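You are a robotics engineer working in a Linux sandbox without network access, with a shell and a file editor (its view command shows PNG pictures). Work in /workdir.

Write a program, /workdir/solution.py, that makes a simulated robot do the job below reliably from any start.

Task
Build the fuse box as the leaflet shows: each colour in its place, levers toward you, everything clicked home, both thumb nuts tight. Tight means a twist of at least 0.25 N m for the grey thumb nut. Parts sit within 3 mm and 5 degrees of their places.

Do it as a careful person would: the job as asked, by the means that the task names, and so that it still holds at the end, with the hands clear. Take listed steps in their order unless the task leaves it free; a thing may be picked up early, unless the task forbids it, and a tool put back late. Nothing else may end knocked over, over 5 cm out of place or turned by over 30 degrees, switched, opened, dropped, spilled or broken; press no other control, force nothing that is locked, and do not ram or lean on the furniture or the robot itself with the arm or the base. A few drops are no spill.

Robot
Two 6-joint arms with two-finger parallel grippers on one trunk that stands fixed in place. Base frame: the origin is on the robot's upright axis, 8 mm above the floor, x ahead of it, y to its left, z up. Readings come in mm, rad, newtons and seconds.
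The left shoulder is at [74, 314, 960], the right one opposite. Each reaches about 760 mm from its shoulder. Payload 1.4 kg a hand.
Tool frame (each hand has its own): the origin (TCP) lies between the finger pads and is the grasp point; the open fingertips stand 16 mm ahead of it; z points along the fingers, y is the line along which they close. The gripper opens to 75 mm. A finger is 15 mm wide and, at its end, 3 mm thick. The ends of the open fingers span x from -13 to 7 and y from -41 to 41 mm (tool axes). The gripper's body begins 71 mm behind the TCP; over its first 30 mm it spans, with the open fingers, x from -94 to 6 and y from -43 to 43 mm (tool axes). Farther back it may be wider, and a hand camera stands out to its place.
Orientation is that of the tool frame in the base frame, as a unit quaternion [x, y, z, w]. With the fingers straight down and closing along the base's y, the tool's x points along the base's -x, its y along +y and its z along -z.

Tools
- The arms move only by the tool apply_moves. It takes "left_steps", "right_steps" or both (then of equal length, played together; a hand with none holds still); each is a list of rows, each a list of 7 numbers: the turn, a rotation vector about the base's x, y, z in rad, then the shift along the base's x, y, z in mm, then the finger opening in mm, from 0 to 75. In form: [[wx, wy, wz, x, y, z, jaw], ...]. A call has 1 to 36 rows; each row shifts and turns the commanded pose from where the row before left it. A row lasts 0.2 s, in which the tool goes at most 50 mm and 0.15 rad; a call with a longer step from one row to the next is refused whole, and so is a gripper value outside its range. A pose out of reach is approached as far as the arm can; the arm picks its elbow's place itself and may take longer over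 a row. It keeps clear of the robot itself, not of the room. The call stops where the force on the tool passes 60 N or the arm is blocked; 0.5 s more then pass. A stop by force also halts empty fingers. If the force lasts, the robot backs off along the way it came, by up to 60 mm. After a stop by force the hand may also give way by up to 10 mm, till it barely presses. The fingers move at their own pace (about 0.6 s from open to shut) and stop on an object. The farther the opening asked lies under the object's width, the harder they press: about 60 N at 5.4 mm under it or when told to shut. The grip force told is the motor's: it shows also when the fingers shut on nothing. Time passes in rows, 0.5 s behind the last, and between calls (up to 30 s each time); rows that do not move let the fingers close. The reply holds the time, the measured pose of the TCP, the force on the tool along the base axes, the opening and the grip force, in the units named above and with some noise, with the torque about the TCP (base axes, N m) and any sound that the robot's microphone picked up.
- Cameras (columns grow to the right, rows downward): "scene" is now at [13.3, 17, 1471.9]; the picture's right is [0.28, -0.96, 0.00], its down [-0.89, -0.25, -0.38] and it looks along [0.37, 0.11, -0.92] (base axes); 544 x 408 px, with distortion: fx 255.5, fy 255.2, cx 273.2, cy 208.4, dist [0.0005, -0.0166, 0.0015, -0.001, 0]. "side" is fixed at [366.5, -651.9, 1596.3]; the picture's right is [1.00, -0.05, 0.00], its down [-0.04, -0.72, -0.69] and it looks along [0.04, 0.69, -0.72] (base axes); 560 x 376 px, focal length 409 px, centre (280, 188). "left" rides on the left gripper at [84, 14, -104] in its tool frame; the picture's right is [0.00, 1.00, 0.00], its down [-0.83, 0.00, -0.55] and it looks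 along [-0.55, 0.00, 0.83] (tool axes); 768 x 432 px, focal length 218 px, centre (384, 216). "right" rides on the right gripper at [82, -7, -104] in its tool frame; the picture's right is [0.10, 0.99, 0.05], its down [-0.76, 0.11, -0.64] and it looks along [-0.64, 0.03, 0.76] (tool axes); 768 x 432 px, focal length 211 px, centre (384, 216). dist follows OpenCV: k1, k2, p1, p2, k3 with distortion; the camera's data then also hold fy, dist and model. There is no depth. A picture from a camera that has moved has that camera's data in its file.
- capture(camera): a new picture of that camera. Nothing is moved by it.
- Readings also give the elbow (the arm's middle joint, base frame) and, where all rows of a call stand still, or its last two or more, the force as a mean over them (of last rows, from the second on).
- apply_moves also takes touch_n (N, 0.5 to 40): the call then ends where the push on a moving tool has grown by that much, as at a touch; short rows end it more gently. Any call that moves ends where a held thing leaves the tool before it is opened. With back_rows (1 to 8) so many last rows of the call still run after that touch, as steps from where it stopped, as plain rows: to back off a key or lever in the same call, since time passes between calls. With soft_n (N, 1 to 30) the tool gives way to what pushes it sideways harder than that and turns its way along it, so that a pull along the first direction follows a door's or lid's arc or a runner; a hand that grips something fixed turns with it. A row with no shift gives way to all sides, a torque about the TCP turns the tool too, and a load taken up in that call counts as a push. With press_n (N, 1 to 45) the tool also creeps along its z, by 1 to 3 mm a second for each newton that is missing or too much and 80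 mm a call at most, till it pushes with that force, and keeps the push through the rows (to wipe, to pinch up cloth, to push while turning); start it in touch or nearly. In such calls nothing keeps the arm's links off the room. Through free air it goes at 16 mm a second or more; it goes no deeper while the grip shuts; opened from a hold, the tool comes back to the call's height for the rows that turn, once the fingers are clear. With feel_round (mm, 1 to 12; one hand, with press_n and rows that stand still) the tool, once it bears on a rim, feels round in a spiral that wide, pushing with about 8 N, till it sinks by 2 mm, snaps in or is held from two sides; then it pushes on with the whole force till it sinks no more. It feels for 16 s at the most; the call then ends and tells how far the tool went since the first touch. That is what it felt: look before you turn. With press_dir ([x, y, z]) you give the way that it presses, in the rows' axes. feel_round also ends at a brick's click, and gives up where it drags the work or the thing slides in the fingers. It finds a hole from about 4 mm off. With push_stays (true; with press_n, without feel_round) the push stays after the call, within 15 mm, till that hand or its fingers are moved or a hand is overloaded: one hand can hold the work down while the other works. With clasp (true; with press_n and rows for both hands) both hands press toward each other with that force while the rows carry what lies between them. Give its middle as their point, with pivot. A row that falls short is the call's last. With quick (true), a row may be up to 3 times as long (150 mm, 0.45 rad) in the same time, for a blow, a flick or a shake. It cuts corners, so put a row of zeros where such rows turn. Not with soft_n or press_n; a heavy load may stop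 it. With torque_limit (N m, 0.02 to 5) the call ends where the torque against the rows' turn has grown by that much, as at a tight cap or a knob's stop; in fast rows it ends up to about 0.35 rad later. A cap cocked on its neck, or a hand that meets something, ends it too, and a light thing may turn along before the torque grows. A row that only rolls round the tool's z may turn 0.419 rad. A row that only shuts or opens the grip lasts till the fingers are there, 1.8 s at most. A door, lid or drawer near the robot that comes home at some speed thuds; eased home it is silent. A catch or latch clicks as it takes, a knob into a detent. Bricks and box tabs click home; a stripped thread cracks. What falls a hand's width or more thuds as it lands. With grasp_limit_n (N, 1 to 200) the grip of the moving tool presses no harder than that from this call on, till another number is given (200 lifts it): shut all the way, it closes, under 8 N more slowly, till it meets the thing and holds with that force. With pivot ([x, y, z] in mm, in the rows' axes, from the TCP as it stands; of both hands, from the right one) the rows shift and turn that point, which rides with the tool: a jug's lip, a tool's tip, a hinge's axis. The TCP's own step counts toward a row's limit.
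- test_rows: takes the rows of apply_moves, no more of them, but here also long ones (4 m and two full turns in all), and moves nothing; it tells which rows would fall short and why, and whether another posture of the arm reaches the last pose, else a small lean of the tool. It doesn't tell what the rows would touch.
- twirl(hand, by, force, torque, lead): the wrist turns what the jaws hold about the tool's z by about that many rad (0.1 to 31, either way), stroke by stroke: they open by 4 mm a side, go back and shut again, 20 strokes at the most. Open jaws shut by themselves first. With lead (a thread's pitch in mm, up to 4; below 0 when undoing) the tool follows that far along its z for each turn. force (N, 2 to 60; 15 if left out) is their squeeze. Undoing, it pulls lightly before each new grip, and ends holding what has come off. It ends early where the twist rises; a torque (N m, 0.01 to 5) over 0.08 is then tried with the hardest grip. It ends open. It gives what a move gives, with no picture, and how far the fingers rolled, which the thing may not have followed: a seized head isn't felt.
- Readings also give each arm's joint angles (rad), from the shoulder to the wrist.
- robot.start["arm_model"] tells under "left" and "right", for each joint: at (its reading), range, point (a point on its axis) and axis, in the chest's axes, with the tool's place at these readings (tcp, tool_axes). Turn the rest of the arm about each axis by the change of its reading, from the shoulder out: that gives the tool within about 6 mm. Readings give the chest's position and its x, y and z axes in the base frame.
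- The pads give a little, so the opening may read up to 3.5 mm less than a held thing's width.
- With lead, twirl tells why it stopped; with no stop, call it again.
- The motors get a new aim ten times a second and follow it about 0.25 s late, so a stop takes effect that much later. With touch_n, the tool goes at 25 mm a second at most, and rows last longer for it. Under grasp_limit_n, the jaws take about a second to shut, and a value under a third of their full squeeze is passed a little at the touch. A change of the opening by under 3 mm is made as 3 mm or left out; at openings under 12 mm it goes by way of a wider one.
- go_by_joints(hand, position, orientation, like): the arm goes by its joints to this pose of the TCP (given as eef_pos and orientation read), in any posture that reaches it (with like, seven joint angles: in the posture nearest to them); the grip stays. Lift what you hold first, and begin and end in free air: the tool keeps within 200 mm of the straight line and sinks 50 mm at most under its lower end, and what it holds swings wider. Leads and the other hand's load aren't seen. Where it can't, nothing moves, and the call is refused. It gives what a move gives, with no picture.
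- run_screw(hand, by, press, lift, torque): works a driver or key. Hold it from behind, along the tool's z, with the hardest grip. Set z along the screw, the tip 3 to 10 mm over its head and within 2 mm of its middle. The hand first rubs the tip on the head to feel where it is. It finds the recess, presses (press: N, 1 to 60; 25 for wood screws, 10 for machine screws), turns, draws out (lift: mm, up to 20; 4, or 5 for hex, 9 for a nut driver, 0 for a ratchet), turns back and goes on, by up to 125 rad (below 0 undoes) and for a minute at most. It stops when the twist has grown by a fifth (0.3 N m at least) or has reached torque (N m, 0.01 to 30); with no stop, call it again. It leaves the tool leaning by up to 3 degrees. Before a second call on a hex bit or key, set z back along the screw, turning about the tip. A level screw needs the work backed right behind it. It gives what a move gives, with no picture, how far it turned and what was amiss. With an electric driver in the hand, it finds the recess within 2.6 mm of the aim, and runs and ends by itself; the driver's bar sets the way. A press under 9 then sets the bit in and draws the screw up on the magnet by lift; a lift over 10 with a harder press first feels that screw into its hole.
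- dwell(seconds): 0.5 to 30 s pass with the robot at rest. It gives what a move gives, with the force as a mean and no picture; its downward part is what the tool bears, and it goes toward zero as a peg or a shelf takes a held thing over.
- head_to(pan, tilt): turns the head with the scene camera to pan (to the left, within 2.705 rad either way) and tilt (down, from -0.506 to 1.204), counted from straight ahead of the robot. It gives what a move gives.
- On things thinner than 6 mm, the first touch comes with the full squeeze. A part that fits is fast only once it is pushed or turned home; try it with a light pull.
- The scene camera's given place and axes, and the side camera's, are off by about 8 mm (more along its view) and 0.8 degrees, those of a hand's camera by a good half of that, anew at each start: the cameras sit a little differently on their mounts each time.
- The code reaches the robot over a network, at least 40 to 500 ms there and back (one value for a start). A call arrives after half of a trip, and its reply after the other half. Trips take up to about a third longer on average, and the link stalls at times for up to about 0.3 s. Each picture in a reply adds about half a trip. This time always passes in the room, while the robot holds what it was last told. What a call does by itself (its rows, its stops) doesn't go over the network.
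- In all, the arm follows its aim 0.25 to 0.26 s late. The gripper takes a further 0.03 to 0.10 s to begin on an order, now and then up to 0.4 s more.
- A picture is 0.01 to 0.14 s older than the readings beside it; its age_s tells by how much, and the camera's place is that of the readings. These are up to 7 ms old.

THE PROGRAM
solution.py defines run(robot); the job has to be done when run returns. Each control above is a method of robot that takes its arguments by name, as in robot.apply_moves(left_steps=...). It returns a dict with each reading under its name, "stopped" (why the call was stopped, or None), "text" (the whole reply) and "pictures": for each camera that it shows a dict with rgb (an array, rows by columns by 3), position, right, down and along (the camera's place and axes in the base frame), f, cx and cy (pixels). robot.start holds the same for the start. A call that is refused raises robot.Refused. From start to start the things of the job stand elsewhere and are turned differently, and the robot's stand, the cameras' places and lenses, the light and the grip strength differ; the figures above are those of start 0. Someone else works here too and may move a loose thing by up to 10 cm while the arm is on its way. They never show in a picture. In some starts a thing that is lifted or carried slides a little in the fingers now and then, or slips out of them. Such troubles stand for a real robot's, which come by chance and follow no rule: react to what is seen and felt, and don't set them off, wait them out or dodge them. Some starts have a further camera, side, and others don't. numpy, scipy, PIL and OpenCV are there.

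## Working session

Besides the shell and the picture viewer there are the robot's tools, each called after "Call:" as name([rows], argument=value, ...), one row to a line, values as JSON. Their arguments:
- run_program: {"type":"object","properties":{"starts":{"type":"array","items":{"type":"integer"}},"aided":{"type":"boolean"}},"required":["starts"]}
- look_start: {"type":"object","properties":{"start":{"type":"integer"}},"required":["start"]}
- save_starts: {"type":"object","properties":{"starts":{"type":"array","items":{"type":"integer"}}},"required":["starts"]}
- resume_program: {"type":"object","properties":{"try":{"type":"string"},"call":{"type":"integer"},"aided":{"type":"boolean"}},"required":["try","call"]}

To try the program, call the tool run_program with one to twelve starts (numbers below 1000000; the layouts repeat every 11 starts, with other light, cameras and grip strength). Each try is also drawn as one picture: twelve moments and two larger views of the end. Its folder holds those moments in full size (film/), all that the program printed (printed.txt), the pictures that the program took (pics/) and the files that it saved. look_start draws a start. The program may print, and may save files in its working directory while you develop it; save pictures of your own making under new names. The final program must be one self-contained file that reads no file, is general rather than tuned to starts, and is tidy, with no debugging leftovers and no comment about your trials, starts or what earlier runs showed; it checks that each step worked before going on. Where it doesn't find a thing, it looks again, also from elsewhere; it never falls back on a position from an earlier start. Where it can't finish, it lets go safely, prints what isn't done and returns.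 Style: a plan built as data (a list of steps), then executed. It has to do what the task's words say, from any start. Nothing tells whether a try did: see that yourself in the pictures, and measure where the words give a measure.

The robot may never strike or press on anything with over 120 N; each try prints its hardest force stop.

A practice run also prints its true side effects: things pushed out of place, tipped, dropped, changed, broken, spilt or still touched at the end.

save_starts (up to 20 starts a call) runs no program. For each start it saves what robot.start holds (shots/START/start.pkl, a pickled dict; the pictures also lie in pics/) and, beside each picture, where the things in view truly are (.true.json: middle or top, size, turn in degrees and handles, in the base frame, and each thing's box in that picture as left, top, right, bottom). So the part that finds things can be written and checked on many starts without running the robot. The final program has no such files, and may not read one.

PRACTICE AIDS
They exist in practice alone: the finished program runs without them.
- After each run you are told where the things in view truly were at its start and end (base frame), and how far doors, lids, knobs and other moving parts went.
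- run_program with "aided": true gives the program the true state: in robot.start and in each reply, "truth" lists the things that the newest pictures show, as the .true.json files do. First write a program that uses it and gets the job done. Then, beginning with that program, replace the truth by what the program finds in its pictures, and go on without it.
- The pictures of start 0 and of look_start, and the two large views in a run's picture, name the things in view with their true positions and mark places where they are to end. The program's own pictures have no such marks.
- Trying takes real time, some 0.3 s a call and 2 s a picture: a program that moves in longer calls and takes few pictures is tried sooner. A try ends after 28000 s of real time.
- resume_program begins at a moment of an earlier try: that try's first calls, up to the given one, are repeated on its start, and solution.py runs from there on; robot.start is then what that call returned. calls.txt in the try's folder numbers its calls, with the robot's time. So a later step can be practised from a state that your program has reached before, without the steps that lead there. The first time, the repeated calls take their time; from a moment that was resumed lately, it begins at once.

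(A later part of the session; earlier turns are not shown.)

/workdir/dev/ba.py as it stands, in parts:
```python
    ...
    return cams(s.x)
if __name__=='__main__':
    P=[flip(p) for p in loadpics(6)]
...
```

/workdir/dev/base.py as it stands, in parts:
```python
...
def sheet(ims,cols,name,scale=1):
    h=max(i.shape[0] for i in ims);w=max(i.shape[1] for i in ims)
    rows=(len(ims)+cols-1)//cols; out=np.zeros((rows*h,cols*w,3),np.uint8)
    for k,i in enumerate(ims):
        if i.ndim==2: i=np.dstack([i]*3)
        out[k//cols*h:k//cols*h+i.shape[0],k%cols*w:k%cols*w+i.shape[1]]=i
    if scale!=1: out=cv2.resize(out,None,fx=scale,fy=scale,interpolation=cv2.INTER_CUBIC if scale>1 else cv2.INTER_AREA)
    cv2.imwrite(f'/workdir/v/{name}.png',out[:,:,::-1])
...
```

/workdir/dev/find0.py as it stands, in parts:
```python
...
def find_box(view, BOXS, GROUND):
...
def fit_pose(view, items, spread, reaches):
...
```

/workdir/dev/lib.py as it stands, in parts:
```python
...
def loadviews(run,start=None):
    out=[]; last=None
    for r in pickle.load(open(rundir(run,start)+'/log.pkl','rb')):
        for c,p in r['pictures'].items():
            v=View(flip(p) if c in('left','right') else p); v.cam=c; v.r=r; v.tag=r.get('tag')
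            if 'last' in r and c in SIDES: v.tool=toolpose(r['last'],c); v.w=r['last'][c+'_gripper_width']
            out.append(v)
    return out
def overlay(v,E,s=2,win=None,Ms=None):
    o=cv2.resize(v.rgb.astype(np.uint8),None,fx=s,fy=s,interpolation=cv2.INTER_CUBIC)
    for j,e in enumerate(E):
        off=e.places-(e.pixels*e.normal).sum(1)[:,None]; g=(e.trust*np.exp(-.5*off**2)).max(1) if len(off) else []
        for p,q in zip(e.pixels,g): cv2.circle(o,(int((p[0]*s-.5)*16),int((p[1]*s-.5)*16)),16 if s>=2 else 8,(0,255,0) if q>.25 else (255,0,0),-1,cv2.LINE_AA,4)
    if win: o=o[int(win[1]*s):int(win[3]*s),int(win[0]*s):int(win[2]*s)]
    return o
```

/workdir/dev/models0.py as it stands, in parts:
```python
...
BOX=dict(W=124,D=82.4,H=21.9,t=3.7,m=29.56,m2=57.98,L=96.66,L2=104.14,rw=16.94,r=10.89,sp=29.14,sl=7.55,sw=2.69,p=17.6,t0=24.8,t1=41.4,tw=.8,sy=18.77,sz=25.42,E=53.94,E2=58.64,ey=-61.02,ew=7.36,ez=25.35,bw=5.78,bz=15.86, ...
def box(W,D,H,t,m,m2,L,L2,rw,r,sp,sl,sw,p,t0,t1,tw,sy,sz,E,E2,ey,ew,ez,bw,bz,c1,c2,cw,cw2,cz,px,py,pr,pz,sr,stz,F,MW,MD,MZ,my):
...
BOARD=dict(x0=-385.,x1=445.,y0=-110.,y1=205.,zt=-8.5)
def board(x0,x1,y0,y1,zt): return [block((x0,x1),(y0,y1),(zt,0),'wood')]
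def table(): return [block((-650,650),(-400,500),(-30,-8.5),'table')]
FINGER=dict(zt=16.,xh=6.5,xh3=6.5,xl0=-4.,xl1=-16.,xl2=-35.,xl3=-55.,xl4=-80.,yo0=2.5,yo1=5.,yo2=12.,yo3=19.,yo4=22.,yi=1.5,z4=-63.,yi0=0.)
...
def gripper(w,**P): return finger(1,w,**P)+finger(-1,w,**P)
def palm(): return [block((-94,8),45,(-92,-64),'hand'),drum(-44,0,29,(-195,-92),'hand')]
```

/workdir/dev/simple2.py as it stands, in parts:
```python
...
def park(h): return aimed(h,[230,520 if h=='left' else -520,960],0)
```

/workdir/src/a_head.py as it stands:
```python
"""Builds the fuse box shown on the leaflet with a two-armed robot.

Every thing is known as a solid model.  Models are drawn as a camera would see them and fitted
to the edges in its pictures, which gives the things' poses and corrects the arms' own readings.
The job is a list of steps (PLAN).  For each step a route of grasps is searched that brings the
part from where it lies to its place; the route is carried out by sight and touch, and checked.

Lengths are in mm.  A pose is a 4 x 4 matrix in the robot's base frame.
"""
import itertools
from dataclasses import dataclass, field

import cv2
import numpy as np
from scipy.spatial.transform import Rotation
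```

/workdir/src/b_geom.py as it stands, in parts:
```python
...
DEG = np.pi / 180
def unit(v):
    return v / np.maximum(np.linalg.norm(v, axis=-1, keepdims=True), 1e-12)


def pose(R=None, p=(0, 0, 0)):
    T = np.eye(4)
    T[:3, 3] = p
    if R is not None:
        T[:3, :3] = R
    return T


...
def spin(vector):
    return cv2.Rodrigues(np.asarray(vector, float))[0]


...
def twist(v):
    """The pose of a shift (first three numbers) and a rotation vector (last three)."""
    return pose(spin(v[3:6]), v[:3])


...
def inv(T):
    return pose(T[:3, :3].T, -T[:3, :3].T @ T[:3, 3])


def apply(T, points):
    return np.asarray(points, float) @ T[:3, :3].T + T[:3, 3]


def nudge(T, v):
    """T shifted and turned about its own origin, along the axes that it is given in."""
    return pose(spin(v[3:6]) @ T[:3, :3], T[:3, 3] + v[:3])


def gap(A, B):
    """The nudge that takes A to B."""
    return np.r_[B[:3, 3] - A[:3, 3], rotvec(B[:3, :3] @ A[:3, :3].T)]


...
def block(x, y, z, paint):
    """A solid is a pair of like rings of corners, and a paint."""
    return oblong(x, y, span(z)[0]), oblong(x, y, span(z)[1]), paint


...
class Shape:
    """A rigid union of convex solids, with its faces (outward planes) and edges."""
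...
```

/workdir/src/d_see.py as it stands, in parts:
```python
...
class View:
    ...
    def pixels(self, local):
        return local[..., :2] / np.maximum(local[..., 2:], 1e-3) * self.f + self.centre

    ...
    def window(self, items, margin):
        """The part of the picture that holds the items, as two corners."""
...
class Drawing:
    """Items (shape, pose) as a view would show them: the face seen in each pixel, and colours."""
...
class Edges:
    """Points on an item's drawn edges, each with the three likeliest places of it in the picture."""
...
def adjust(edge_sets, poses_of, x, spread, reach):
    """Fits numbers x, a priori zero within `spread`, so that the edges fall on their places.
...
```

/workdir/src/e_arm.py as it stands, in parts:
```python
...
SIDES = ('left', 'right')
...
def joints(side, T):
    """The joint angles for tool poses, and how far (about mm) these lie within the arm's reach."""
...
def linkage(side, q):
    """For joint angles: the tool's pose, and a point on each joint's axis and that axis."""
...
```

View /workdir/v/a.png

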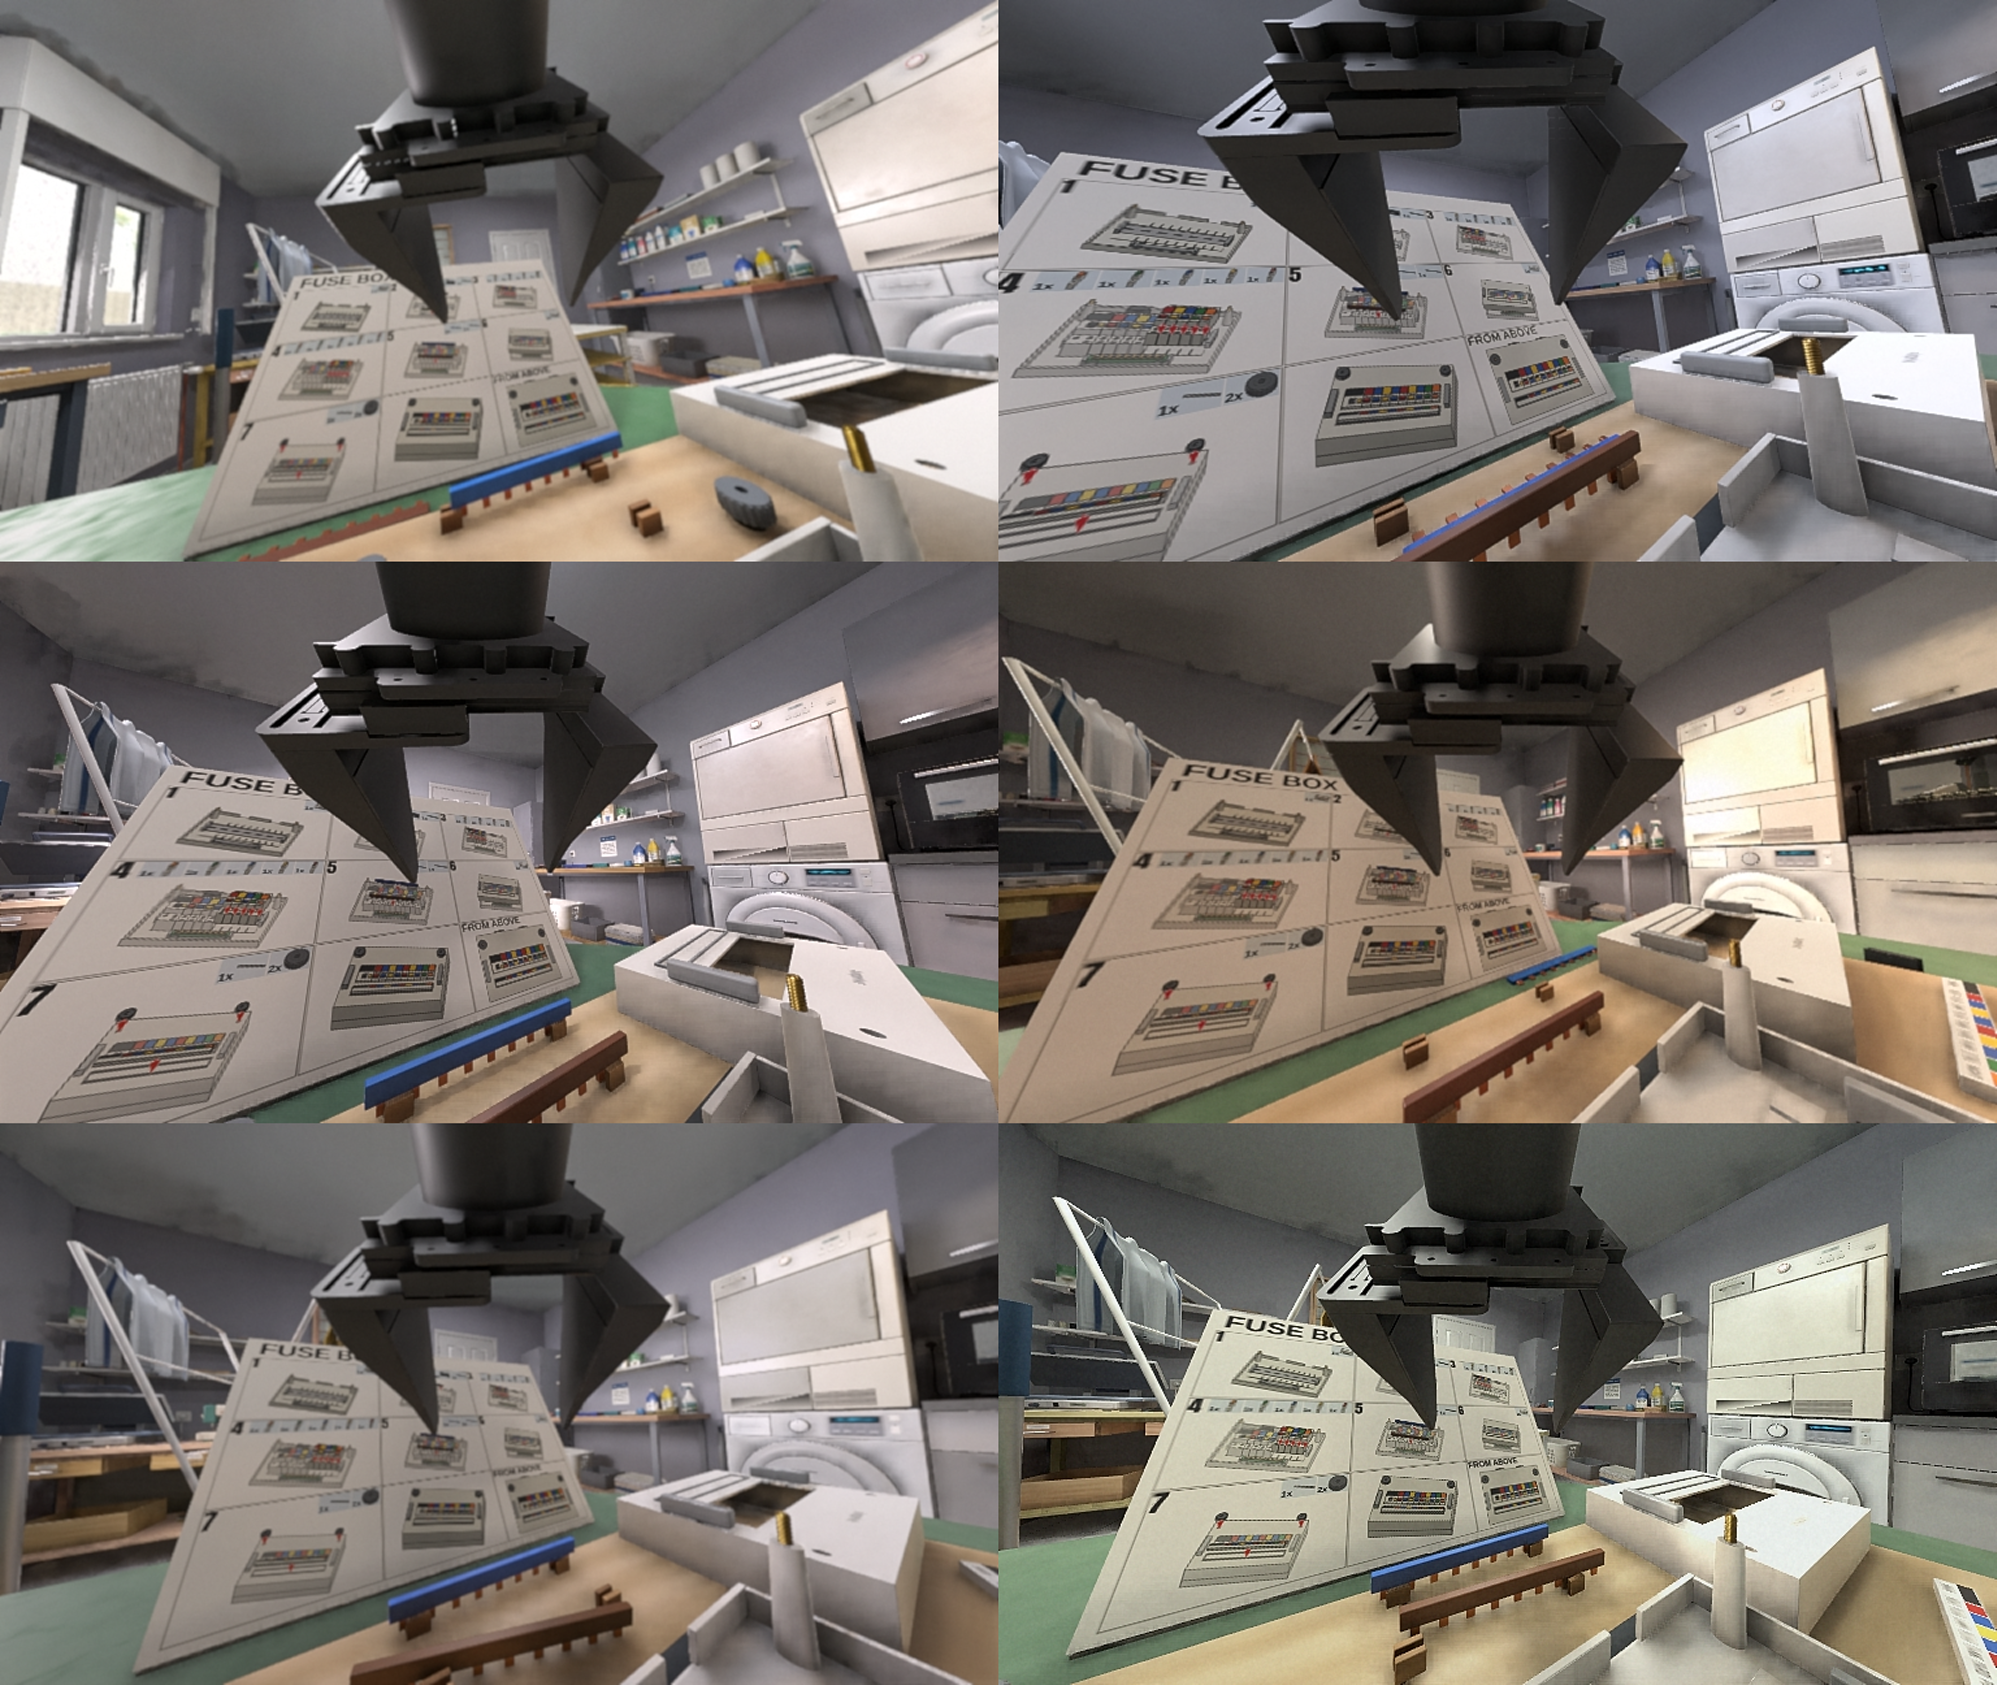

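```bash
cd /workdir && cat > /tmp/a.py <<'E'
exec(open('/workdir/dev/lib.py').read())
FINGER.update(xl0=-4,xl1=-17,xl2=-33,xl3=-48,xl4=-80,yo0=2.5,yo1=4,yo2=9,yo3=18,yo4=21)
def hand(w): return Shape(gripper(w,**FINGER)+palm()+[block((-20,8),(-w/2-22,w/2+22),(-78,-60),'hand')])
def align(v,items,H):
    win=v.window(items[:1],6); best=(-2,)
    seen=cv2.GaussianBlur(np.log(v.rgb+25),(0,0),2)[::2,::2]
    P=v.pose; c=unit(apply(inv(P),items[0][1][:3,3]))
    for a in (-6,-3,0,3,6):
        v.pose=P@pose(spin(c*a*DEG))
        d=Drawing(v,items,fine=1); (u0,v0),(u1,v1)=win[0]//2,win[1]//2
        m=cv2.GaussianBlur(np.log(d.rgb+25),(0,0),2)[::2,::2][v0:v1,u0:u1]
        mask=(cv2.dilate(d.mask(0).astype(np.uint8),np.ones((9,9)))[::2,::2][v0:v1,u0:u1]>0)&(~cv2.dilate(H.astype(np.uint8),np.ones((25,25)))[::2,::2][v0:v1,u0:u1].astype(bool))
        R=22; pad=cv2.copyMakeBorder(seen,R,R,R,R,cv2.BORDER_REPLICATE)[v0:v1+2*R,u0:u1+2*R]
        sc=cv2.matchTemplate(pad,np.ascontiguousarray(m),cv2.TM_CCOEFF_NORMED,mask=mask.astype(np.uint8))
        _,s,_,at=cv2.minMaxLoc(np.nan_to_num(sc,posinf=0))
        if s>best[0]: best=(s,v.pose,(np.array(at)-R)*2.)
    s,P,off=best
    c2=unit(np.r_[(v.pixels(c*100)+off-v.centre)/v.f,1]); v.pose=P@pose(spin(np.cross(c2,c))); return s
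out={}; ims=[]
for st,L in zip((1,3,4,7,10,6),(254,240,243,238,254,255)):
    V=loadviews(8,st); sc=L/248; B=Shape(box(**BOX),sc); G=Shape(board(**BOARD)+table(),sc)
    T,_=find_box(V[0],B,G); T,_,_=fit_pose(V[0],[(B,T),(G,T)],[20,20,.1,.0001,.0001,.1],(4,2))
    rec=[]
    for v in V:
        if v.tag!='box': continue
        Hs=(hand(v.w),v.tool); H=Drawing(v,[Hs],fine=1).mask(0); mount=inv(v.told)@v.tool
        s=align(v,[(B,T),(G,T)],H)
        for reach in (10,7,4,2,2):
            e=Edges(Drawing(v,[(B,T),(G,T),(Hs[0],v.pose@mount)]),0,reach); P=v.pose
            x,info,sup=adjust([e],lambda x:[inv(nudge(P,x))@T],np.zeros(6),[15,15,15,.06,.06,.06],reach); v.pose=nudge(P,x)
        q=sup[0]/len(e.points); g=gap(v.told,v.pose)
        rec.append(dict(cam=v.cam,told=v.told,tool=v.tool,pose=v.pose,info=info,q=q,last=v.r['last'],w=v.w))
        if st in(1,3): print(st,v.cam,round(s,2),round(q,2),len(e.points),g[:3].round(1),np.degrees(g[3:]).round(1))
        if st==3 and len(ims)<12 and len(rec)%4==0: ims.append(overlay(v,[e],1))
    out[st]=(T,sc,rec); print(st,np.array([r['q'] for r in rec]).round(2))
pickle.dump(out,open('/workdir/dev/cal.pkl','wb')); sheet(ims,3,'a',.85)
E
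time python /tmp/a.py
```

```text
1 left 0.73 0.29 1281 [-11.2 -24.   -8.1] [ 2.8 -2.8  1.9]
1 left 0.77 0.5 1047 [-11.4  -1.8   8.8] [-1.1 -1.   0.2]
1 left 0.54 0.39 1269 [-6.7  3.3 13.1] [-1.9 -0.7  0.3]
1 left 0.57 0.24 1577 [-15.1   3.9  -1.2] [-2.1 -2.5  0. ]
1 left 0.75 0.48 1060 [-7.9 -3.1 10. ] [-1.8 -0.9  0.6]
1 left 0.72 0.34 1572 [-15.    7.8  -5.6] [-1.2 -2.3 -0.2]
1 left 0.78 0.45 1189 [-14.3  -4.3  -3.6] [-1.5 -2.   0.3]
1 left 0.75 0.47 1202 [-16.3  -3.8  -1.9] [-1.5 -1.9  0.5]
1 left 0.77 0.37 1165 [-12.7   0.1   2.4] [-1.4 -0.5  0.7]
1 left 0.81 0.46 756 [-16.2   1.4   1.5] [-1.5 -1.7  1.2]
1 left 0.76 0.44 1406 [-12.1   4.6   4.4] [-1.5 -0.9  0.9]
1 left 0.81 0.4 1282 [-12.4   5.1   0.7] [-1.5 -0.8  0.6]
1 left 0.74 0.43 1153 [-11.    5.7   2.9] [-1.2 -0.4  0.8]
1 left 0.8 0.43 1130 [-15.9   4.5   2.8] [-1.6 -1.9  0.9]
1 left 0.66 0.26 1268 [-10.9 -13.3   4.1] [-0.9 -0.8  0.3]
1 left 0.84 0.44 1145 [-17.9  -1.7  -2.4] [-0.8 -2.2  0.4]
1 left 0.8 0.42 1111 [-14.2  -2.2  -4.5] [-1.  -2.1  0.2]
1 left 0.77 0.43 1050 [-11.   -4.6  -2. ] [-1.  -2.1  0. ]
1 left 0.74 0.45 1128 [-12.5  -2.9   2.4] [-1.2 -0.7  1.1]
1 left 0.74 0.5 1028 [-7.9 -7.8  0.1] [-1.  -0.3  1.3]
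1 left 0.71 0.43 1221 [-3.2 -6.1  5.3] [-1.7 -0.8  1.5]
1 left 0.69 0.45 1451 [-10.8   3.9   3.8] [-1.1 -0.8  1.1]
1 right 0.66 0.24 1119 [-5.3  2.8 10.6] [-8.5 -0.9  1.6]
1 right 0.66 0.16 1250 [ -7.3   4.6 -28.4] [-5.1 -0.6  1.2]
1 right 0.69 0.14 1092 [ -3.7  -3.8 -16.6] [-5.1  1.1  1.5]
1 right 0.67 0.14 1241 [12.8 30.6 19.3] [-18.1   6.3  -7.2]
1 right 0.7 0.41 978 [  0.6 -12.8  -4.6] [-3.4  0.9  2.3]
1 right 0.72 0.4 1084 [ -4.9 -10.8  -7.3] [-3.2  0.5  2.6]
1 right 0.85 0.45 950 [ -4.1  -6.  -10. ] [-3.2 -0.6  2.1]
1 right 0.8 0.45 1205 [-4.7 -7.9 -2.7] [-2.2  0.5  2.6]
1 right 0.8 0.49 1025 [-3.  -9.9 -4.4] [-2.4 -0.1  2.2]
1 right 0.65 0.19 1087 [  3.  -24.3  24.5] [-3.2  4.3  2.4]
1 right 0.81 0.39 1213 [-5.  -1.  -2.6] [-2.   0.7  2.4]
1 right 0.78 0.44 1226 [ -7.5  -7.5 -11.3] [-4.  -0.1  2.3]
1 right 0.81 0.48 1232 [-5.9 -9.8 -4.1] [-2.9  1.2  2.6]
1 right 0.78 0.46 1466 [-7.4 -9.1 -3.8] [-2.6  1.   2.8]
1 right 0.79 0.4 1373 [ -5.9  -9.3 -10.3] [-3.6 -0.2  2.3]
1 right 0.69 0.41 1004 [ 3.2 -8.9 -2.4] [-2.9  0.8  2. ]
1 right 0.48 0.1 1323 [-21.8 -25.  -12.6] [-0.4 -8.2  1.4]
1 right 0.47 0.06 1450 [ 20.4  -5.9 -17.1] [-4.3  0.6  4.1]
1 right 0.79 0.25 1154 [  9.2 -16.8  -5.5] [-1.5  0.1  1.6]
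1 right 0.76 0.1 1059 [ 19.1  16.7 -11.6] [-10.4   3.1   3.1]
1 right 0.8 0.41 937 [ 8.   0.2 -0.3] [-3.3  0.6  2.2]
1 right 0.86 0.42 803 [5.4 1.3 3.4] [-3.8  0.3  2.4]
1 [0.29 0.5  0.39 0.24 0.48 0.34 0.45 0.47 0.37 0.46 0.44 0.4  0.43 0.43 0.26 0.44 0.42 0.43 0.45 0.5  0.43 0.45 0.24 0.16 0.14 0.14 0.41 0.4  0.45 0.45 0.49
 0.19 0.39 0.44 0.48 0.46 0.4  0.41 0.1  0.06 0.25 0.1  0.41 0.42]
3 left 0.86 0.46 1537 [ 14.6   9.  -12.8] [ 2.6  3.7 -2. ]
3 left 0.74 0.46 980 [18.9  6.  -8.6] [ 3.   3.6 -1.8]
3 left 0.75 0.46 1246 [ 18.    5.9 -10. ] [ 3.4  3.3 -1.9]
3 left 0.46 0.42 1094 [16.8  3.2 -9.5] [ 2.9  3.7 -1.6]
3 left 0.62 0.41 1022 [ 18.6   2.8 -12.5] [ 3.2  3.3 -1.9]
3 left 0.51 0.21 1038 [ 26.5  13.2 -21.4] [ 1.2  4.8 -2.2]
3 left 0.8 0.31 1256 [ 25.5   8.4 -14.6] [ 2.9  4.5 -2.4]
3 left 0.79 0.44 1123 [ 18.5  -2.4 -14.3] [ 3.9  3.2 -2. ]
3 left 0.5 0.43 1389 [ 22.6  -2.1 -16.6] [ 4.3  3.7 -2. ]
3 left 0.77 0.46 1428 [ 17.6  -2.8 -20.4] [ 3.3  4.4 -2.1]
3 left 0.66 0.39 1375 [ 15.8   0.4 -11.7] [ 3.4  3.6 -1.9]
3 left 0.79 0.48 1195 [ 14.8   4.1 -11.5] [ 3.9  3.2 -2.2]
3 left 0.73 0.45 1041 [ 21.    0.4 -15.7] [ 4.   4.5 -1.7]
3 left 0.77 0.15 1744 [ 11.8 -16.5  -2.7] [9.6 4.4 3.5]
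3 left 0.81 0.23 1368 [ 14.5  43.6 -17.6] [ 1.   3.4 -3.1]
3 left 0.7 0.25 1380 [  5.1  22.5 -21.6] [ 4.4  3.9 -1.7]
3 left 0.85 0.47 1174 [ 19.3  10.7 -18.9] [ 4.9  3.  -1.5]
3 left 0.81 0.45 1463 [ 16.6   3.  -16.9] [ 3.8  3.7 -1.3]
3 left 0.83 0.45 1274 [ 18.    7.3 -22.4] [ 4.8  3.6 -1.7]
3 left 0.81 0.4 1498 [ 22.   10.  -19.5] [ 3.6  2.3 -2.3]
3 left 0.72 0.19 1208 [ 17.1   4.7 -21.6] [ 5.1  0.2 -0.5]
3 left 0.73 0.45 1248 [ 14.    2.1 -10.3] [ 2.2  3.4 -1.5]
3 right 0.87 0.45 1115 [-4.5 -1.7 -4.5] [ 0.9 -2.7 -2.2]
3 right 0.89 0.47 1126 [-1.5 -0.7 -0.7] [ 1.  -1.8 -2. ]
3 right 0.85 0.43 1692 [-1.   2.4  1.1] [ 1.2 -1.4 -2.4]
3 right 0.88 0.45 1400 [0.1 0.9 1.3] [ 1.3 -1.7 -2.1]
3 right 0.87 0.44 1382 [-1.5  0.4  3.5] [ 1.4 -1.6 -1.8]
3 right 0.88 0.44 1312 [-3.8  0.4 -1.2] [ 1.8 -2.7 -1.8]
3 right 0.88 0.41 1356 [ 1.2 -2.4 -5. ] [ 2.3 -3.2 -1.2]
3 right 0.87 0.43 1213 [-4.2  3.1  0.5] [ 1.8 -1.9 -2.2]
3 right 0.83 0.47 1134 [-5.6 -3.7 -0.1] [ 0.5 -2.6 -2. ]
3 right 0.87 0.44 1054 [-7.  -2.2  0.8] [ 0.7 -2.4 -2.4]
3 right 0.72 0.49 1192 [-7.8  1.5 -2.3] [ 0.9 -2.6 -2.2]
3 right 0.83 0.5 1114 [-8.8  1.  -2.6] [ 1.3 -2.7 -2.4]
3 right 0.82 0.49 956 [-11.2  -1.6  -3.4] [ 1.8 -3.  -2.1]
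3 right 0.73 0.47 1410 [-9.3  0.1 -1.6] [ 1.  -2.7 -2.2]
3 right 0.81 0.47 1413 [-6.7  3.8 -6. ] [ 1.3 -2.3 -2.3]
3 right 0.86 0.46 1436 [-0.2  4.6 -4.1] [ 1.  -1.4 -2.4]
3 right 0.77 0.48 1455 [  2.  -13.1   4. ] [ 1.4 -0.2 -1.5]
3 right 0.6 0.4 1073 [-5.5 -2.9 -0.1] [ 0.2 -1.3 -2.4]
3 right 0.76 0.48 1267 [-7.  -8.8  1.8] [ 1.9 -1.8 -2.5]
3 right 0.74 0.42 1309 [-14.   -5.8   3.6] [ 2.4 -3.1 -2.1]
3 right 0.87 0.45 1020 [-6.1 -7.6  5.1] [ 2.  -1.8 -0.8]
3 right 0.88 0.46 1077 [-3.3 -4.9  8.7] [ 2.  -1.8 -0.8]
3 [0.46 0.46 0.46 0.42 0.41 0.21 0.31 0.44 0.43 0.46 0.39 0.48 0.45 0.15 0.23 0.25 0.47 0.45 0.45 0.4  0.19 0.45 0.45 0.47 0.43 0.45 0.44 0.44 0.41 0.43 0.47
 0.44 0.49 0.5  0.49 0.47 0.47 0.46 0.48 0.4  0.48 0.42 0.45 0.46]
4 [0.46 0.45 0.2  0.28 0.15 0.16 0.35 0.45 0.46 0.46 0.48 0.4  0.44 0.43 0.41 0.18 0.44 0.31 0.23 0.49 0.5  0.16 0.48 0.42 0.46 0.43 0.42 0.48 0.46 0.39 0.49
 0.48 0.5  0.49 0.48 0.46 0.52 0.5  0.5  0.47 0.45 0.46 0.53 0.47]
7 [0.47 0.32 0.5  0.44 0.47 0.46 0.11 0.44 0.47 0.45 0.43 0.43 0.1  0.13 0.5  0.46 0.49 0.48 0.21 0.42 0.45 0.45 0.52 0.49 0.08 0.14 0.2  0.23 0.21 0.21 0.15
 0.46 0.44 0.42 0.45 0.45 0.4  0.48 0.5  0.51 0.09 0.47 0.39 0.48]
10 [0.45 0.48 0.46 0.44 0.22 0.42 0.39 0.19 0.2  0.18 0.38 0.42 0.46 0.43 0.41 0.41 0.45 0.48 0.48 0.45 0.41 0.38 0.4  0.41 0.46 0.45 0.44 0.5  0.46 0.44 0.35
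 0.48 0.51 0.51 0.47 0.49 0.5  0.45 0.51 0.45 0.42 0.4  0.46 0.49]
6 [0.4  0.38 0.4  0.39 0.41 0.2  0.38 0.39 0.19 0.34 0.38 0.4  0.4  0.39 0.38 0.37 0.14 0.35 0.39 0.42 0.44 0.39 0.43 0.44 0.43 0.35 0.4  0.45 0.43 0.46 0.46
 0.24 0.46 0.47 0.47 0.47 0.1  0.47 0.48 0.46 0.29 0.45 0.47 0.45]
real	1m30.110s
user	1m24.082s
sys	0m6.990s
```

View /workdir/v/a.png

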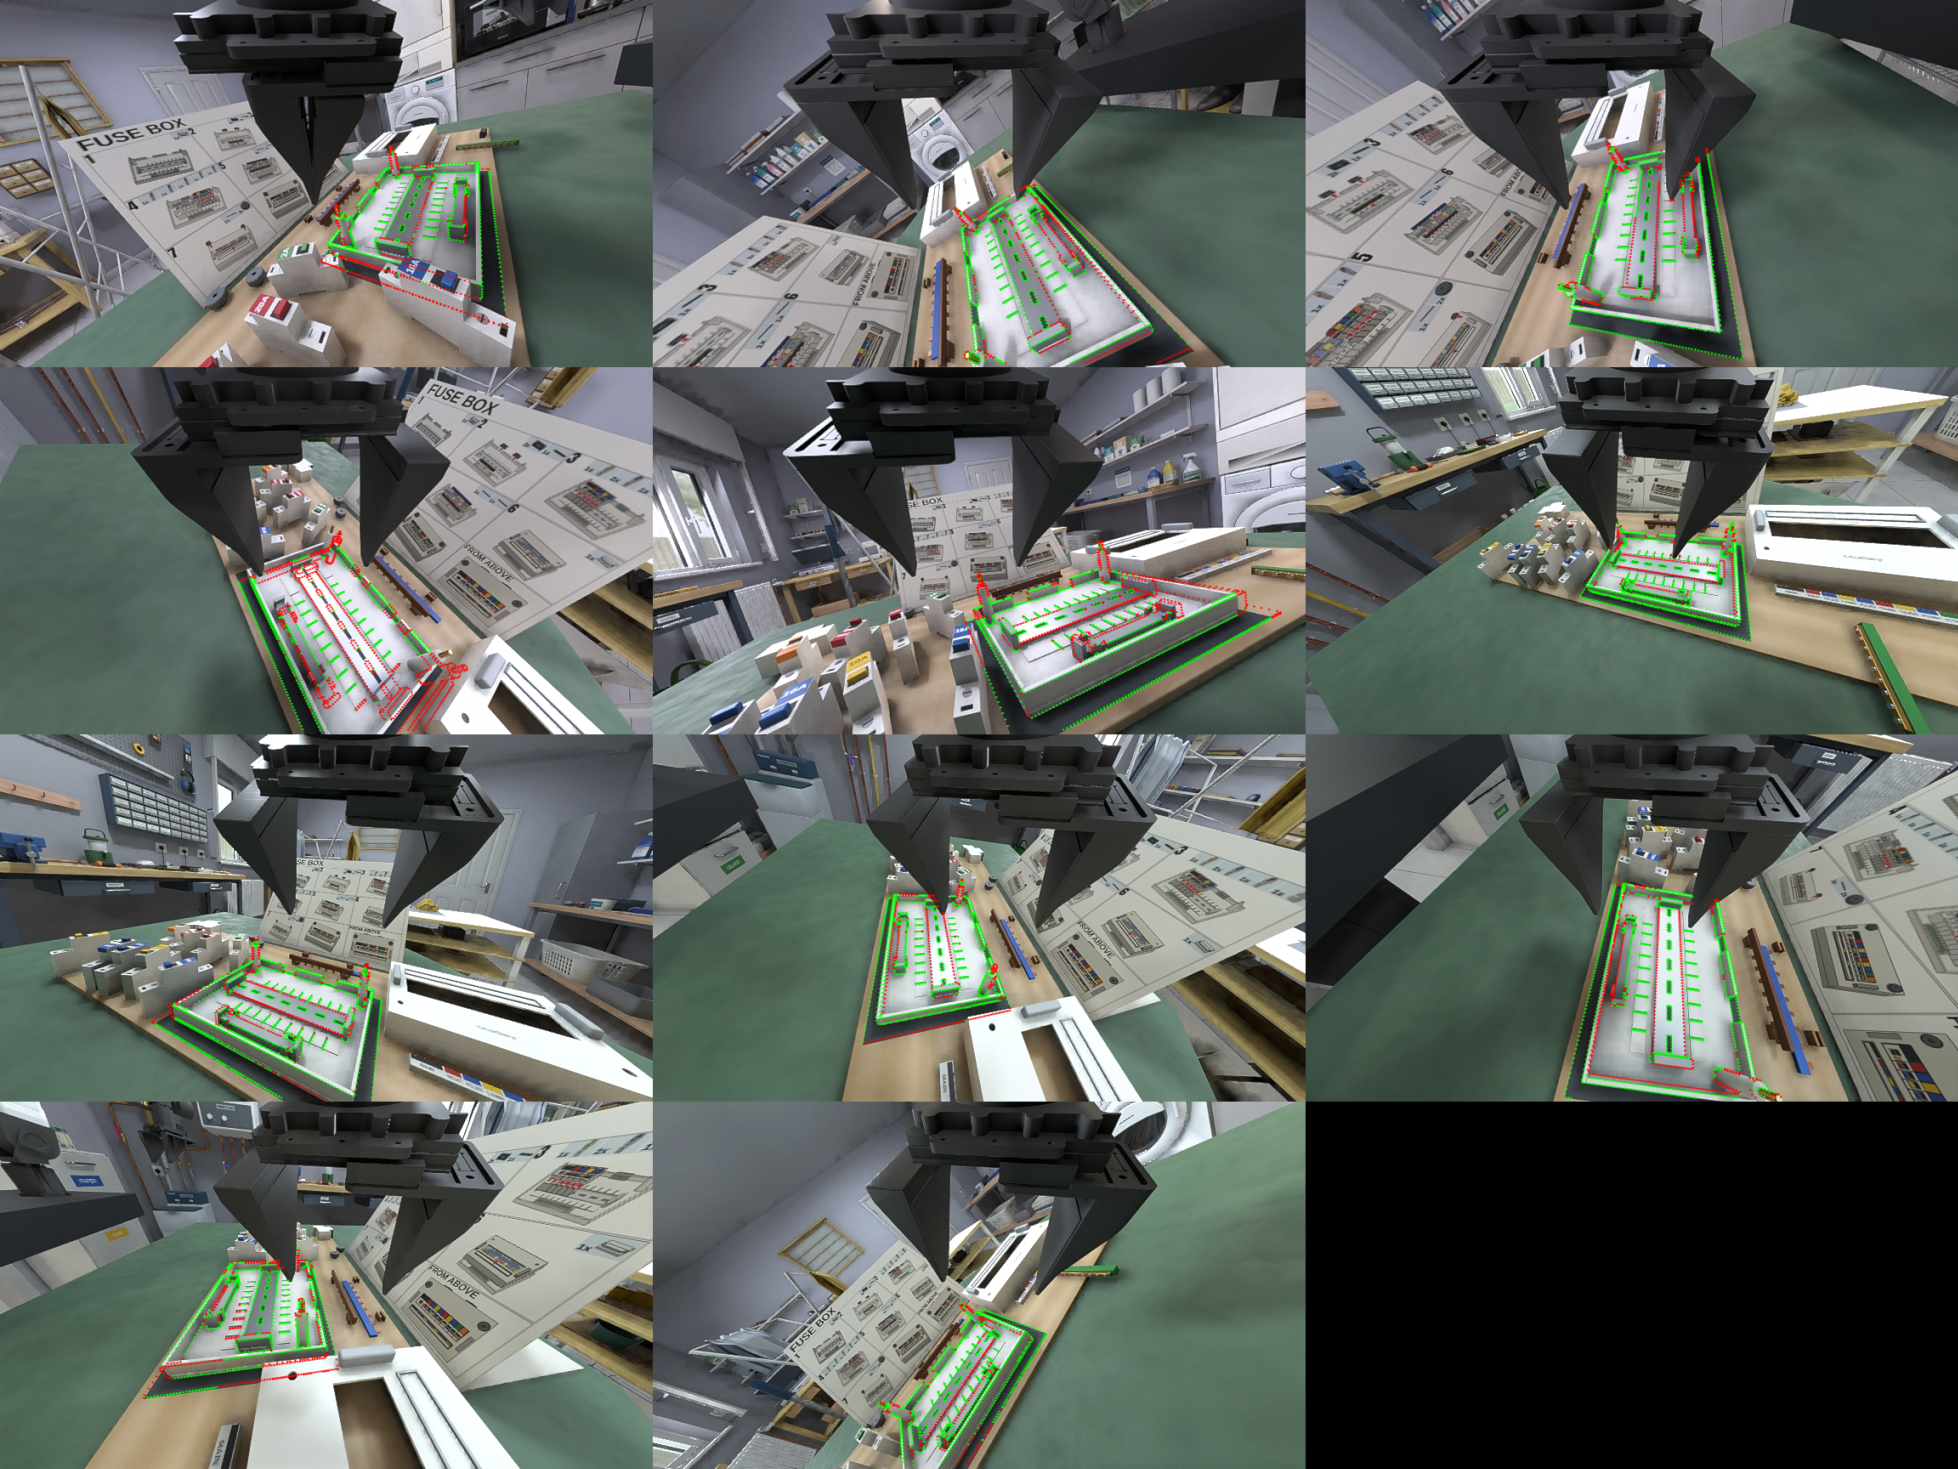

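```bash
cd /workdir && cat > /tmp/cal.py <<'E'
exec(open('/workdir/dev/lib.py').read())
from scipy.optimize import least_squares
out=pickle.load(open('/workdir/dev/cal.pkl','rb'))
def torques(h,T):
    q=joints(h,T)[0]; _,P,A=linkage(h,q)
    # masses: upper, fore, wrist, hand
    com=[(P[1]+P[2])/2,(P[2]+P[3])/2,(P[3]+P[4])/2,apply(T,[-40,0,-105])]; m=[1.2,.9,.5,.75]; first=[1,2,3,5]
    tau=np.zeros(6)
    for c,mm,f in zip(com,m,first):
        for j in range(f+1): tau[j]+=A[j]@np.cross(c-P[j],[0,0,-9.81*mm])/1000
    return q,P,A,tau
def bend(P,A,d):
    D=np.eye(4)
    for p,a,e in zip(P,A,d):
        R=spin(a*e); D=D@pose(R,p-R@p)
    return D
def fit(st,use,verbose=False):
    T,sc,rec=out[st]; rec=[r for r in rec if r['q']>.365]
    for r in rec: r['k']=torques(r['cam'],r['tool']); r['mount']=inv(r['tool'])@r['told']; r['rel']=inv(T)@r['pose']
    names=['off','mount','comp','back','root','tip']; sig=dict(off=[.04]*6,mount=[3,3,3,.015,.015,.015],comp=[1e-6,.01,.01,.02,.03,.03],back=[1e-6]+[.01]*5,root=[3,3,3,.01,.01,.01],tip=[3,3,3,.02,.02,.02])
    sp=np.r_[[20,20,20,.001,.001,.05,.02],np.tile(np.concatenate([np.array(sig[n])*(1 if n in use else 1e-5) for n in names]),2)]
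    def res(z,full=False):
        x=z*sp; B=nudge(T,x[:6]); o=[]; F=[]
        for r in rec:
            y=x[7:].reshape(2,6,6)[SIDES.index(r['cam'])]; q,P,A,tau=r['k']
            C=twist(y[4])@bend(P,A,y[0]+y[2]*tau+y[3]*np.tanh(tau/.05))@r['tool']@r['mount']@twist(y[1])
            rel=r['rel'].copy(); rel[:3,3]*=1+x[6]; g=gap(C,B@rel)
            if 'W' not in r: r['W']=np.linalg.cholesky(np.linalg.inv(np.linalg.inv(r['info'])+np.diag([.7,.7,.7,.003,.003,.003])**2)).T
            o.append(r['W']@g); F.append((g,C))
        return F if full else np.r_[np.concatenate(o),z]
    s=least_squares(res,np.zeros(len(sp)),loss='soft_l1',f_scale=2,max_nfev=8); x=s.x*sp; F=res(s.x,True); G=np.array([f[0] for f in F])
    print(st,use,len(rec),'rms',np.sqrt((G[:,:3]**2).mean(0)).round(2),np.degrees(np.sqrt((G[:,3:]**2).mean(0))).round(2),'box',x[:3].round(1),'scale',round(x[6],4))
    for k,h in enumerate(SIDES):
        y=x[7:].reshape(2,6,6)[k]
        if verbose: print('   ',h,'off',np.degrees(y[0]).round(1),'mount',y[1,:3].round(1),np.degrees(y[1,3:]).round(1),'comp',np.degrees(y[2]).round(2),'back',np.degrees(y[3]).round(2))
    return rec,F
if __name__=='__main__':
  for st in out:
    fit(st,['off','mount']); fit(st,['off','mount','comp']); fit(st,['off','mount','comp','back'],True)
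E
time python /tmp/cal.py
```

```text
1 ['off', 'mount'] 31 rms [1.94 1.45 2.36] [0.31 0.48 0.22] box [ 7.3 -6.5 -0.4] scale -0.0096
1 ['off', 'mount', 'comp'] 31 rms [1.73 1.4  2.11] [0.29 0.37 0.21] box [ 6.6 -6.6 -0.8] scale -0.01
1 ['off', 'mount', 'comp', 'back'] 31 rms [1.73 1.4  2.12] [0.29 0.36 0.2 ] box [ 6.5 -6.6 -0.6] scale -0.01
    left off [-0.7 -1.6  0.3 -1.3  1.2 -0.7] mount [ 1.8  0.3 -1.6] [-0.1  0.1  0.3] comp [-0.    0.1   0.19  0.05 -0.09  0.02] back [-0.   -0.1   0.02  0.05 -0.01  0.05]
    right off [-0.8  0.1  0.   1.4  0.5 -2. ] mount [-0.2  1.3 -1.2] [-0.4 -0.2 -0.3] comp [-0.    0.01  0.09  0.28 -0.09  0.03] back [-0.    0.01  0.    0.09  0.03  0.07]
3 ['off', 'mount'] 38 rms [2.79 1.63 2.49] [0.38 0.52 0.3 ] box [-0.9 27.7  1.5] scale 0.0017
3 ['off', 'mount', 'comp'] 38 rms [2.23 1.69 2.48] [0.37 0.48 0.3 ] box [-2.6 26.4  3.8] scale -0.0008
3 ['off', 'mount', 'comp', 'back'] 38 rms [2.21 1.69 2.46] [0.37 0.47 0.3 ] box [-2.6 26.2  4. ] scale -0.0009
    left off [2.9 1.9 0.2 4.1 0.3 1.4] mount [-1.1 -0.   2.6] [ 0.5 -0.1  0.1] comp [ 0.   -0.09 -0.11  0.3   0.03 -0.  ] back [-0.    0.12  0.01  0.25 -0.02 -0.01]
    right off [ 2.5 -1.7  0.1 -2.3 -0.2  1.2] mount [-0.3 -2.3  0.1] [-0.3  0.6 -0.3] comp [ 0.    0.1   0.11  0.02 -0.04  0.09] back [ 0.   -0.1   0.01  0.   -0.02  0.18]
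4 ['off', 'mount'] 35 rms [2.11 1.67 2.22] [0.31 0.63 0.2 ] box [-10.5 -19.5   9.5] scale 0.0075
4 ['off', 'mount', 'comp'] 35 rms [3.79 4.91 3.17] [0.97 1.07 0.27] box [-6.4 -9.7  5.9] scale 0.005
4 ['off', 'mount', 'comp', 'back'] 35 rms [3.79 4.93 3.15] [0.97 1.07 0.28] box [-6.4 -9.7  5.9] scale 0.005
    left off [ 0.3  0.1 -0.2 -0.7  0.3 -2.2] mount [ 0.4 -0.3  0.5] [ 0.2 -0.2 -0.2] comp [-0.    0.12 -0.05 -0.06  0.03  0.01] back [ 0.    0.01 -0.01 -0.03  0.01  0.02]
    right off [-0.3  0.6  0.   0.8  1.9  0.3] mount [-0.6  0.4 -0. ] [-0.1  0.  -0.1] comp [-0.    0.03  0.01  0.11 -0.03 -0.01] back [-0.    0.04  0.    0.05 -0.03 -0.01]
7 ['off', 'mount'] 31 rms [1.81 1.1  1.73] [0.23 0.57 0.17] box [23.9 17.1  2.4] scale -0.0007
7 ['off', 'mount', 'comp'] 31 rms [2.83 3.01 2.31] [0.32 0.55 0.21] box [22.  10.5  1.2] scale -0.0063
7 ['off', 'mount', 'comp', 'back'] 31 rms [2.83 3.01 2.3 ] [0.32 0.54 0.21] box [21.9 10.5  1.1] scale -0.0063
    left off [ 1.6 -0.1 -0.   1.1  1.7  2.6] mount [ 0.3 -1.1  0.1] [0.2 0.5 0.1] comp [-0.    0.05  0.01  0.18  0.04 -0.01] back [-0.   -0.01 -0.    0.07  0.03 -0.02]
    right off [ 0.8 -1.   0.  -1.9 -0.2 -0.7] mount [ 1.2  0.2 -0.4] [ 0.1  0.3 -0.1] comp [ 0.    0.08  0.03 -0.19  0.01  0.02] back [-0.   -0.06  0.   -0.1   0.01  0.04]
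10 ['off', 'mount'] 39 rms [2.06 1.33 2.58] [0.38 0.64 0.22] box [-13.3  -0.9   8.8] scale 0.0066
10 ['off', 'mount', 'comp'] 39 rms [2.92 2.66 2.88] [0.45 0.75 0.26] box [-13.7  -0.8   3.8] scale -0.0063
10 ['off', 'mount', 'comp', 'back'] 39 rms [2.92 2.67 2.89] [0.46 0.75 0.26] box [-13.7  -0.8   3.8] scale -0.0062
    left off [ 0.8 -0.1  0.6  0.6  1.6  0.4] mount [-0.   0.9 -0.8] [ 0.   0.1 -0. ] comp [-0.   -0.05  0.2   0.01 -0.03  0.  ] back [ 0.   -0.01  0.04  0.05 -0.02  0.  ]
    right off [-1.2  0.1  0.6  0.6 -2.4 -1.3] mount [ 1.4 -0.1 -0.1] [0.1 0.  0.1] comp [ 0.   -0.02  0.16  0.08  0.03  0.  ] back [0.   0.01 0.04 0.04 0.03 0.01]
6 ['off', 'mount'] 35 rms [1.35 1.08 1.78] [0.31 0.38 0.25] box [-5.1  3.4  4.5] scale 0.0073
6 ['off', 'mount', 'comp'] 35 rms [1.3  1.05 1.73] [0.3  0.37 0.25] box [-5.8  4.2  4.8] scale 0.0045
6 ['off', 'mount', 'comp', 'back'] 35 rms [1.29 1.03 1.73] [0.3  0.36 0.23] box [-5.8  4.2  3.7] scale 0.0038
    left off [ 0.6 -0.7 -0.3  3.1  0.4 -0.9] mount [ 2.5  0.4 -6.6] [0.7 0.2 0.2] comp [-0.    0.03  0.09 -0.13 -0.56  0.17] back [-0.   -0.04 -0.02  0.21  0.06  0.39]
    right off [ 1.   0.7 -1.7  2.   2.3 -4.8] mount [ 1.4 -2.9  4.5] [ 0.5 -0.1 -0.1] comp [ 0.   -0.03  0.26 -0.2  -0.82  0.31] back [-0.    0.04 -0.1   0.1   0.03  0.69]
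real	0m46.641s
user	0m58.651s
sys	0m0.081s
```

```bash
cd /workdir && python - <<'E'
s=open('/tmp/cal.py').read()
s=s.replace("s=least_squares(res,np.zeros(len(sp)),loss='soft_l1',f_scale=2,max_nfev=8); x=s.x*sp; F=res(s.x,True)",
"""z=np.zeros(len(sp)); act=np.flatnonzero(sp>1e-4*np.r_[np.ones(7),np.tile(np.concatenate([sig[n] for n in names]),2)])
    for it in range(3):
        r0=res(z); J=np.array([(res(z+np.eye(len(z))[k]*1e-3)-r0)/1e-3 for k in act]).T; z[act]-=np.linalg.lstsq(J,r0,rcond=None)[0]
    x=z*sp; F=res(z,True)""")
s=s[:s.index("if __name__")]
open('/tmp/cal.py','w').write(s)
E
cat > /tmp/a.py <<'E'
exec(open('/tmp/cal.py').read())
import matplotlib; matplotlib.use('Agg'); import matplotlib.pyplot as plt
fig,ax=plt.subplots(3,6,figsize=(20,10))
for st in out:
    rec,F=fit(st,['off','mount'],True); allr=out[st][2]
    for h in SIDES:
        D=[];Q=[];M=[];TA=[]
        for r,(g,C) in zip(rec,F):
            if r['cam']!=h: continue
            q,P,A,tau=r['k']; J=np.r_[np.cross(A,C[:3,3]-P).T,A.T]; WJ=r['W']@J
            d=np.linalg.solve(WJ.T@WJ+np.eye(6)/.02**2,WJ.T@r['W']@g); i=[id(a) for a in allr].index(id(r))
            qp=joints(h,allr[i-1]['tool'])[0] if i and allr[i-1]['cam']==h else joints(h,park(h))[0]
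            D.append(np.degrees(d)); Q.append(q); M.append(q-qp); TA.append(tau)
        D,Q,M,TA=map(np.array,(D,Q,M,TA))
        for j in range(6):
            o=np.argsort(Q[:,j]); ax[0,j].plot(Q[o,j],D[o,j],'.-',lw=.3); ax[1,j].plot(M[:,j],D[:,j],'.'); ax[2,j].plot(TA[:,j],D[:,j],'.')
plt.tight_layout(); plt.savefig('v/a.png',dpi=90)
E
python /tmp/a.py
```

```text
Traceback (most recent call last):
  File "/tmp/a.py", line 2, in <module>
    import matplotlib; matplotlib.use('Agg'); import matplotlib.pyplot as plt
    ^^^^^^^^^^^^^^^^^
ModuleNotFoundError: No module named 'matplotlib'
```

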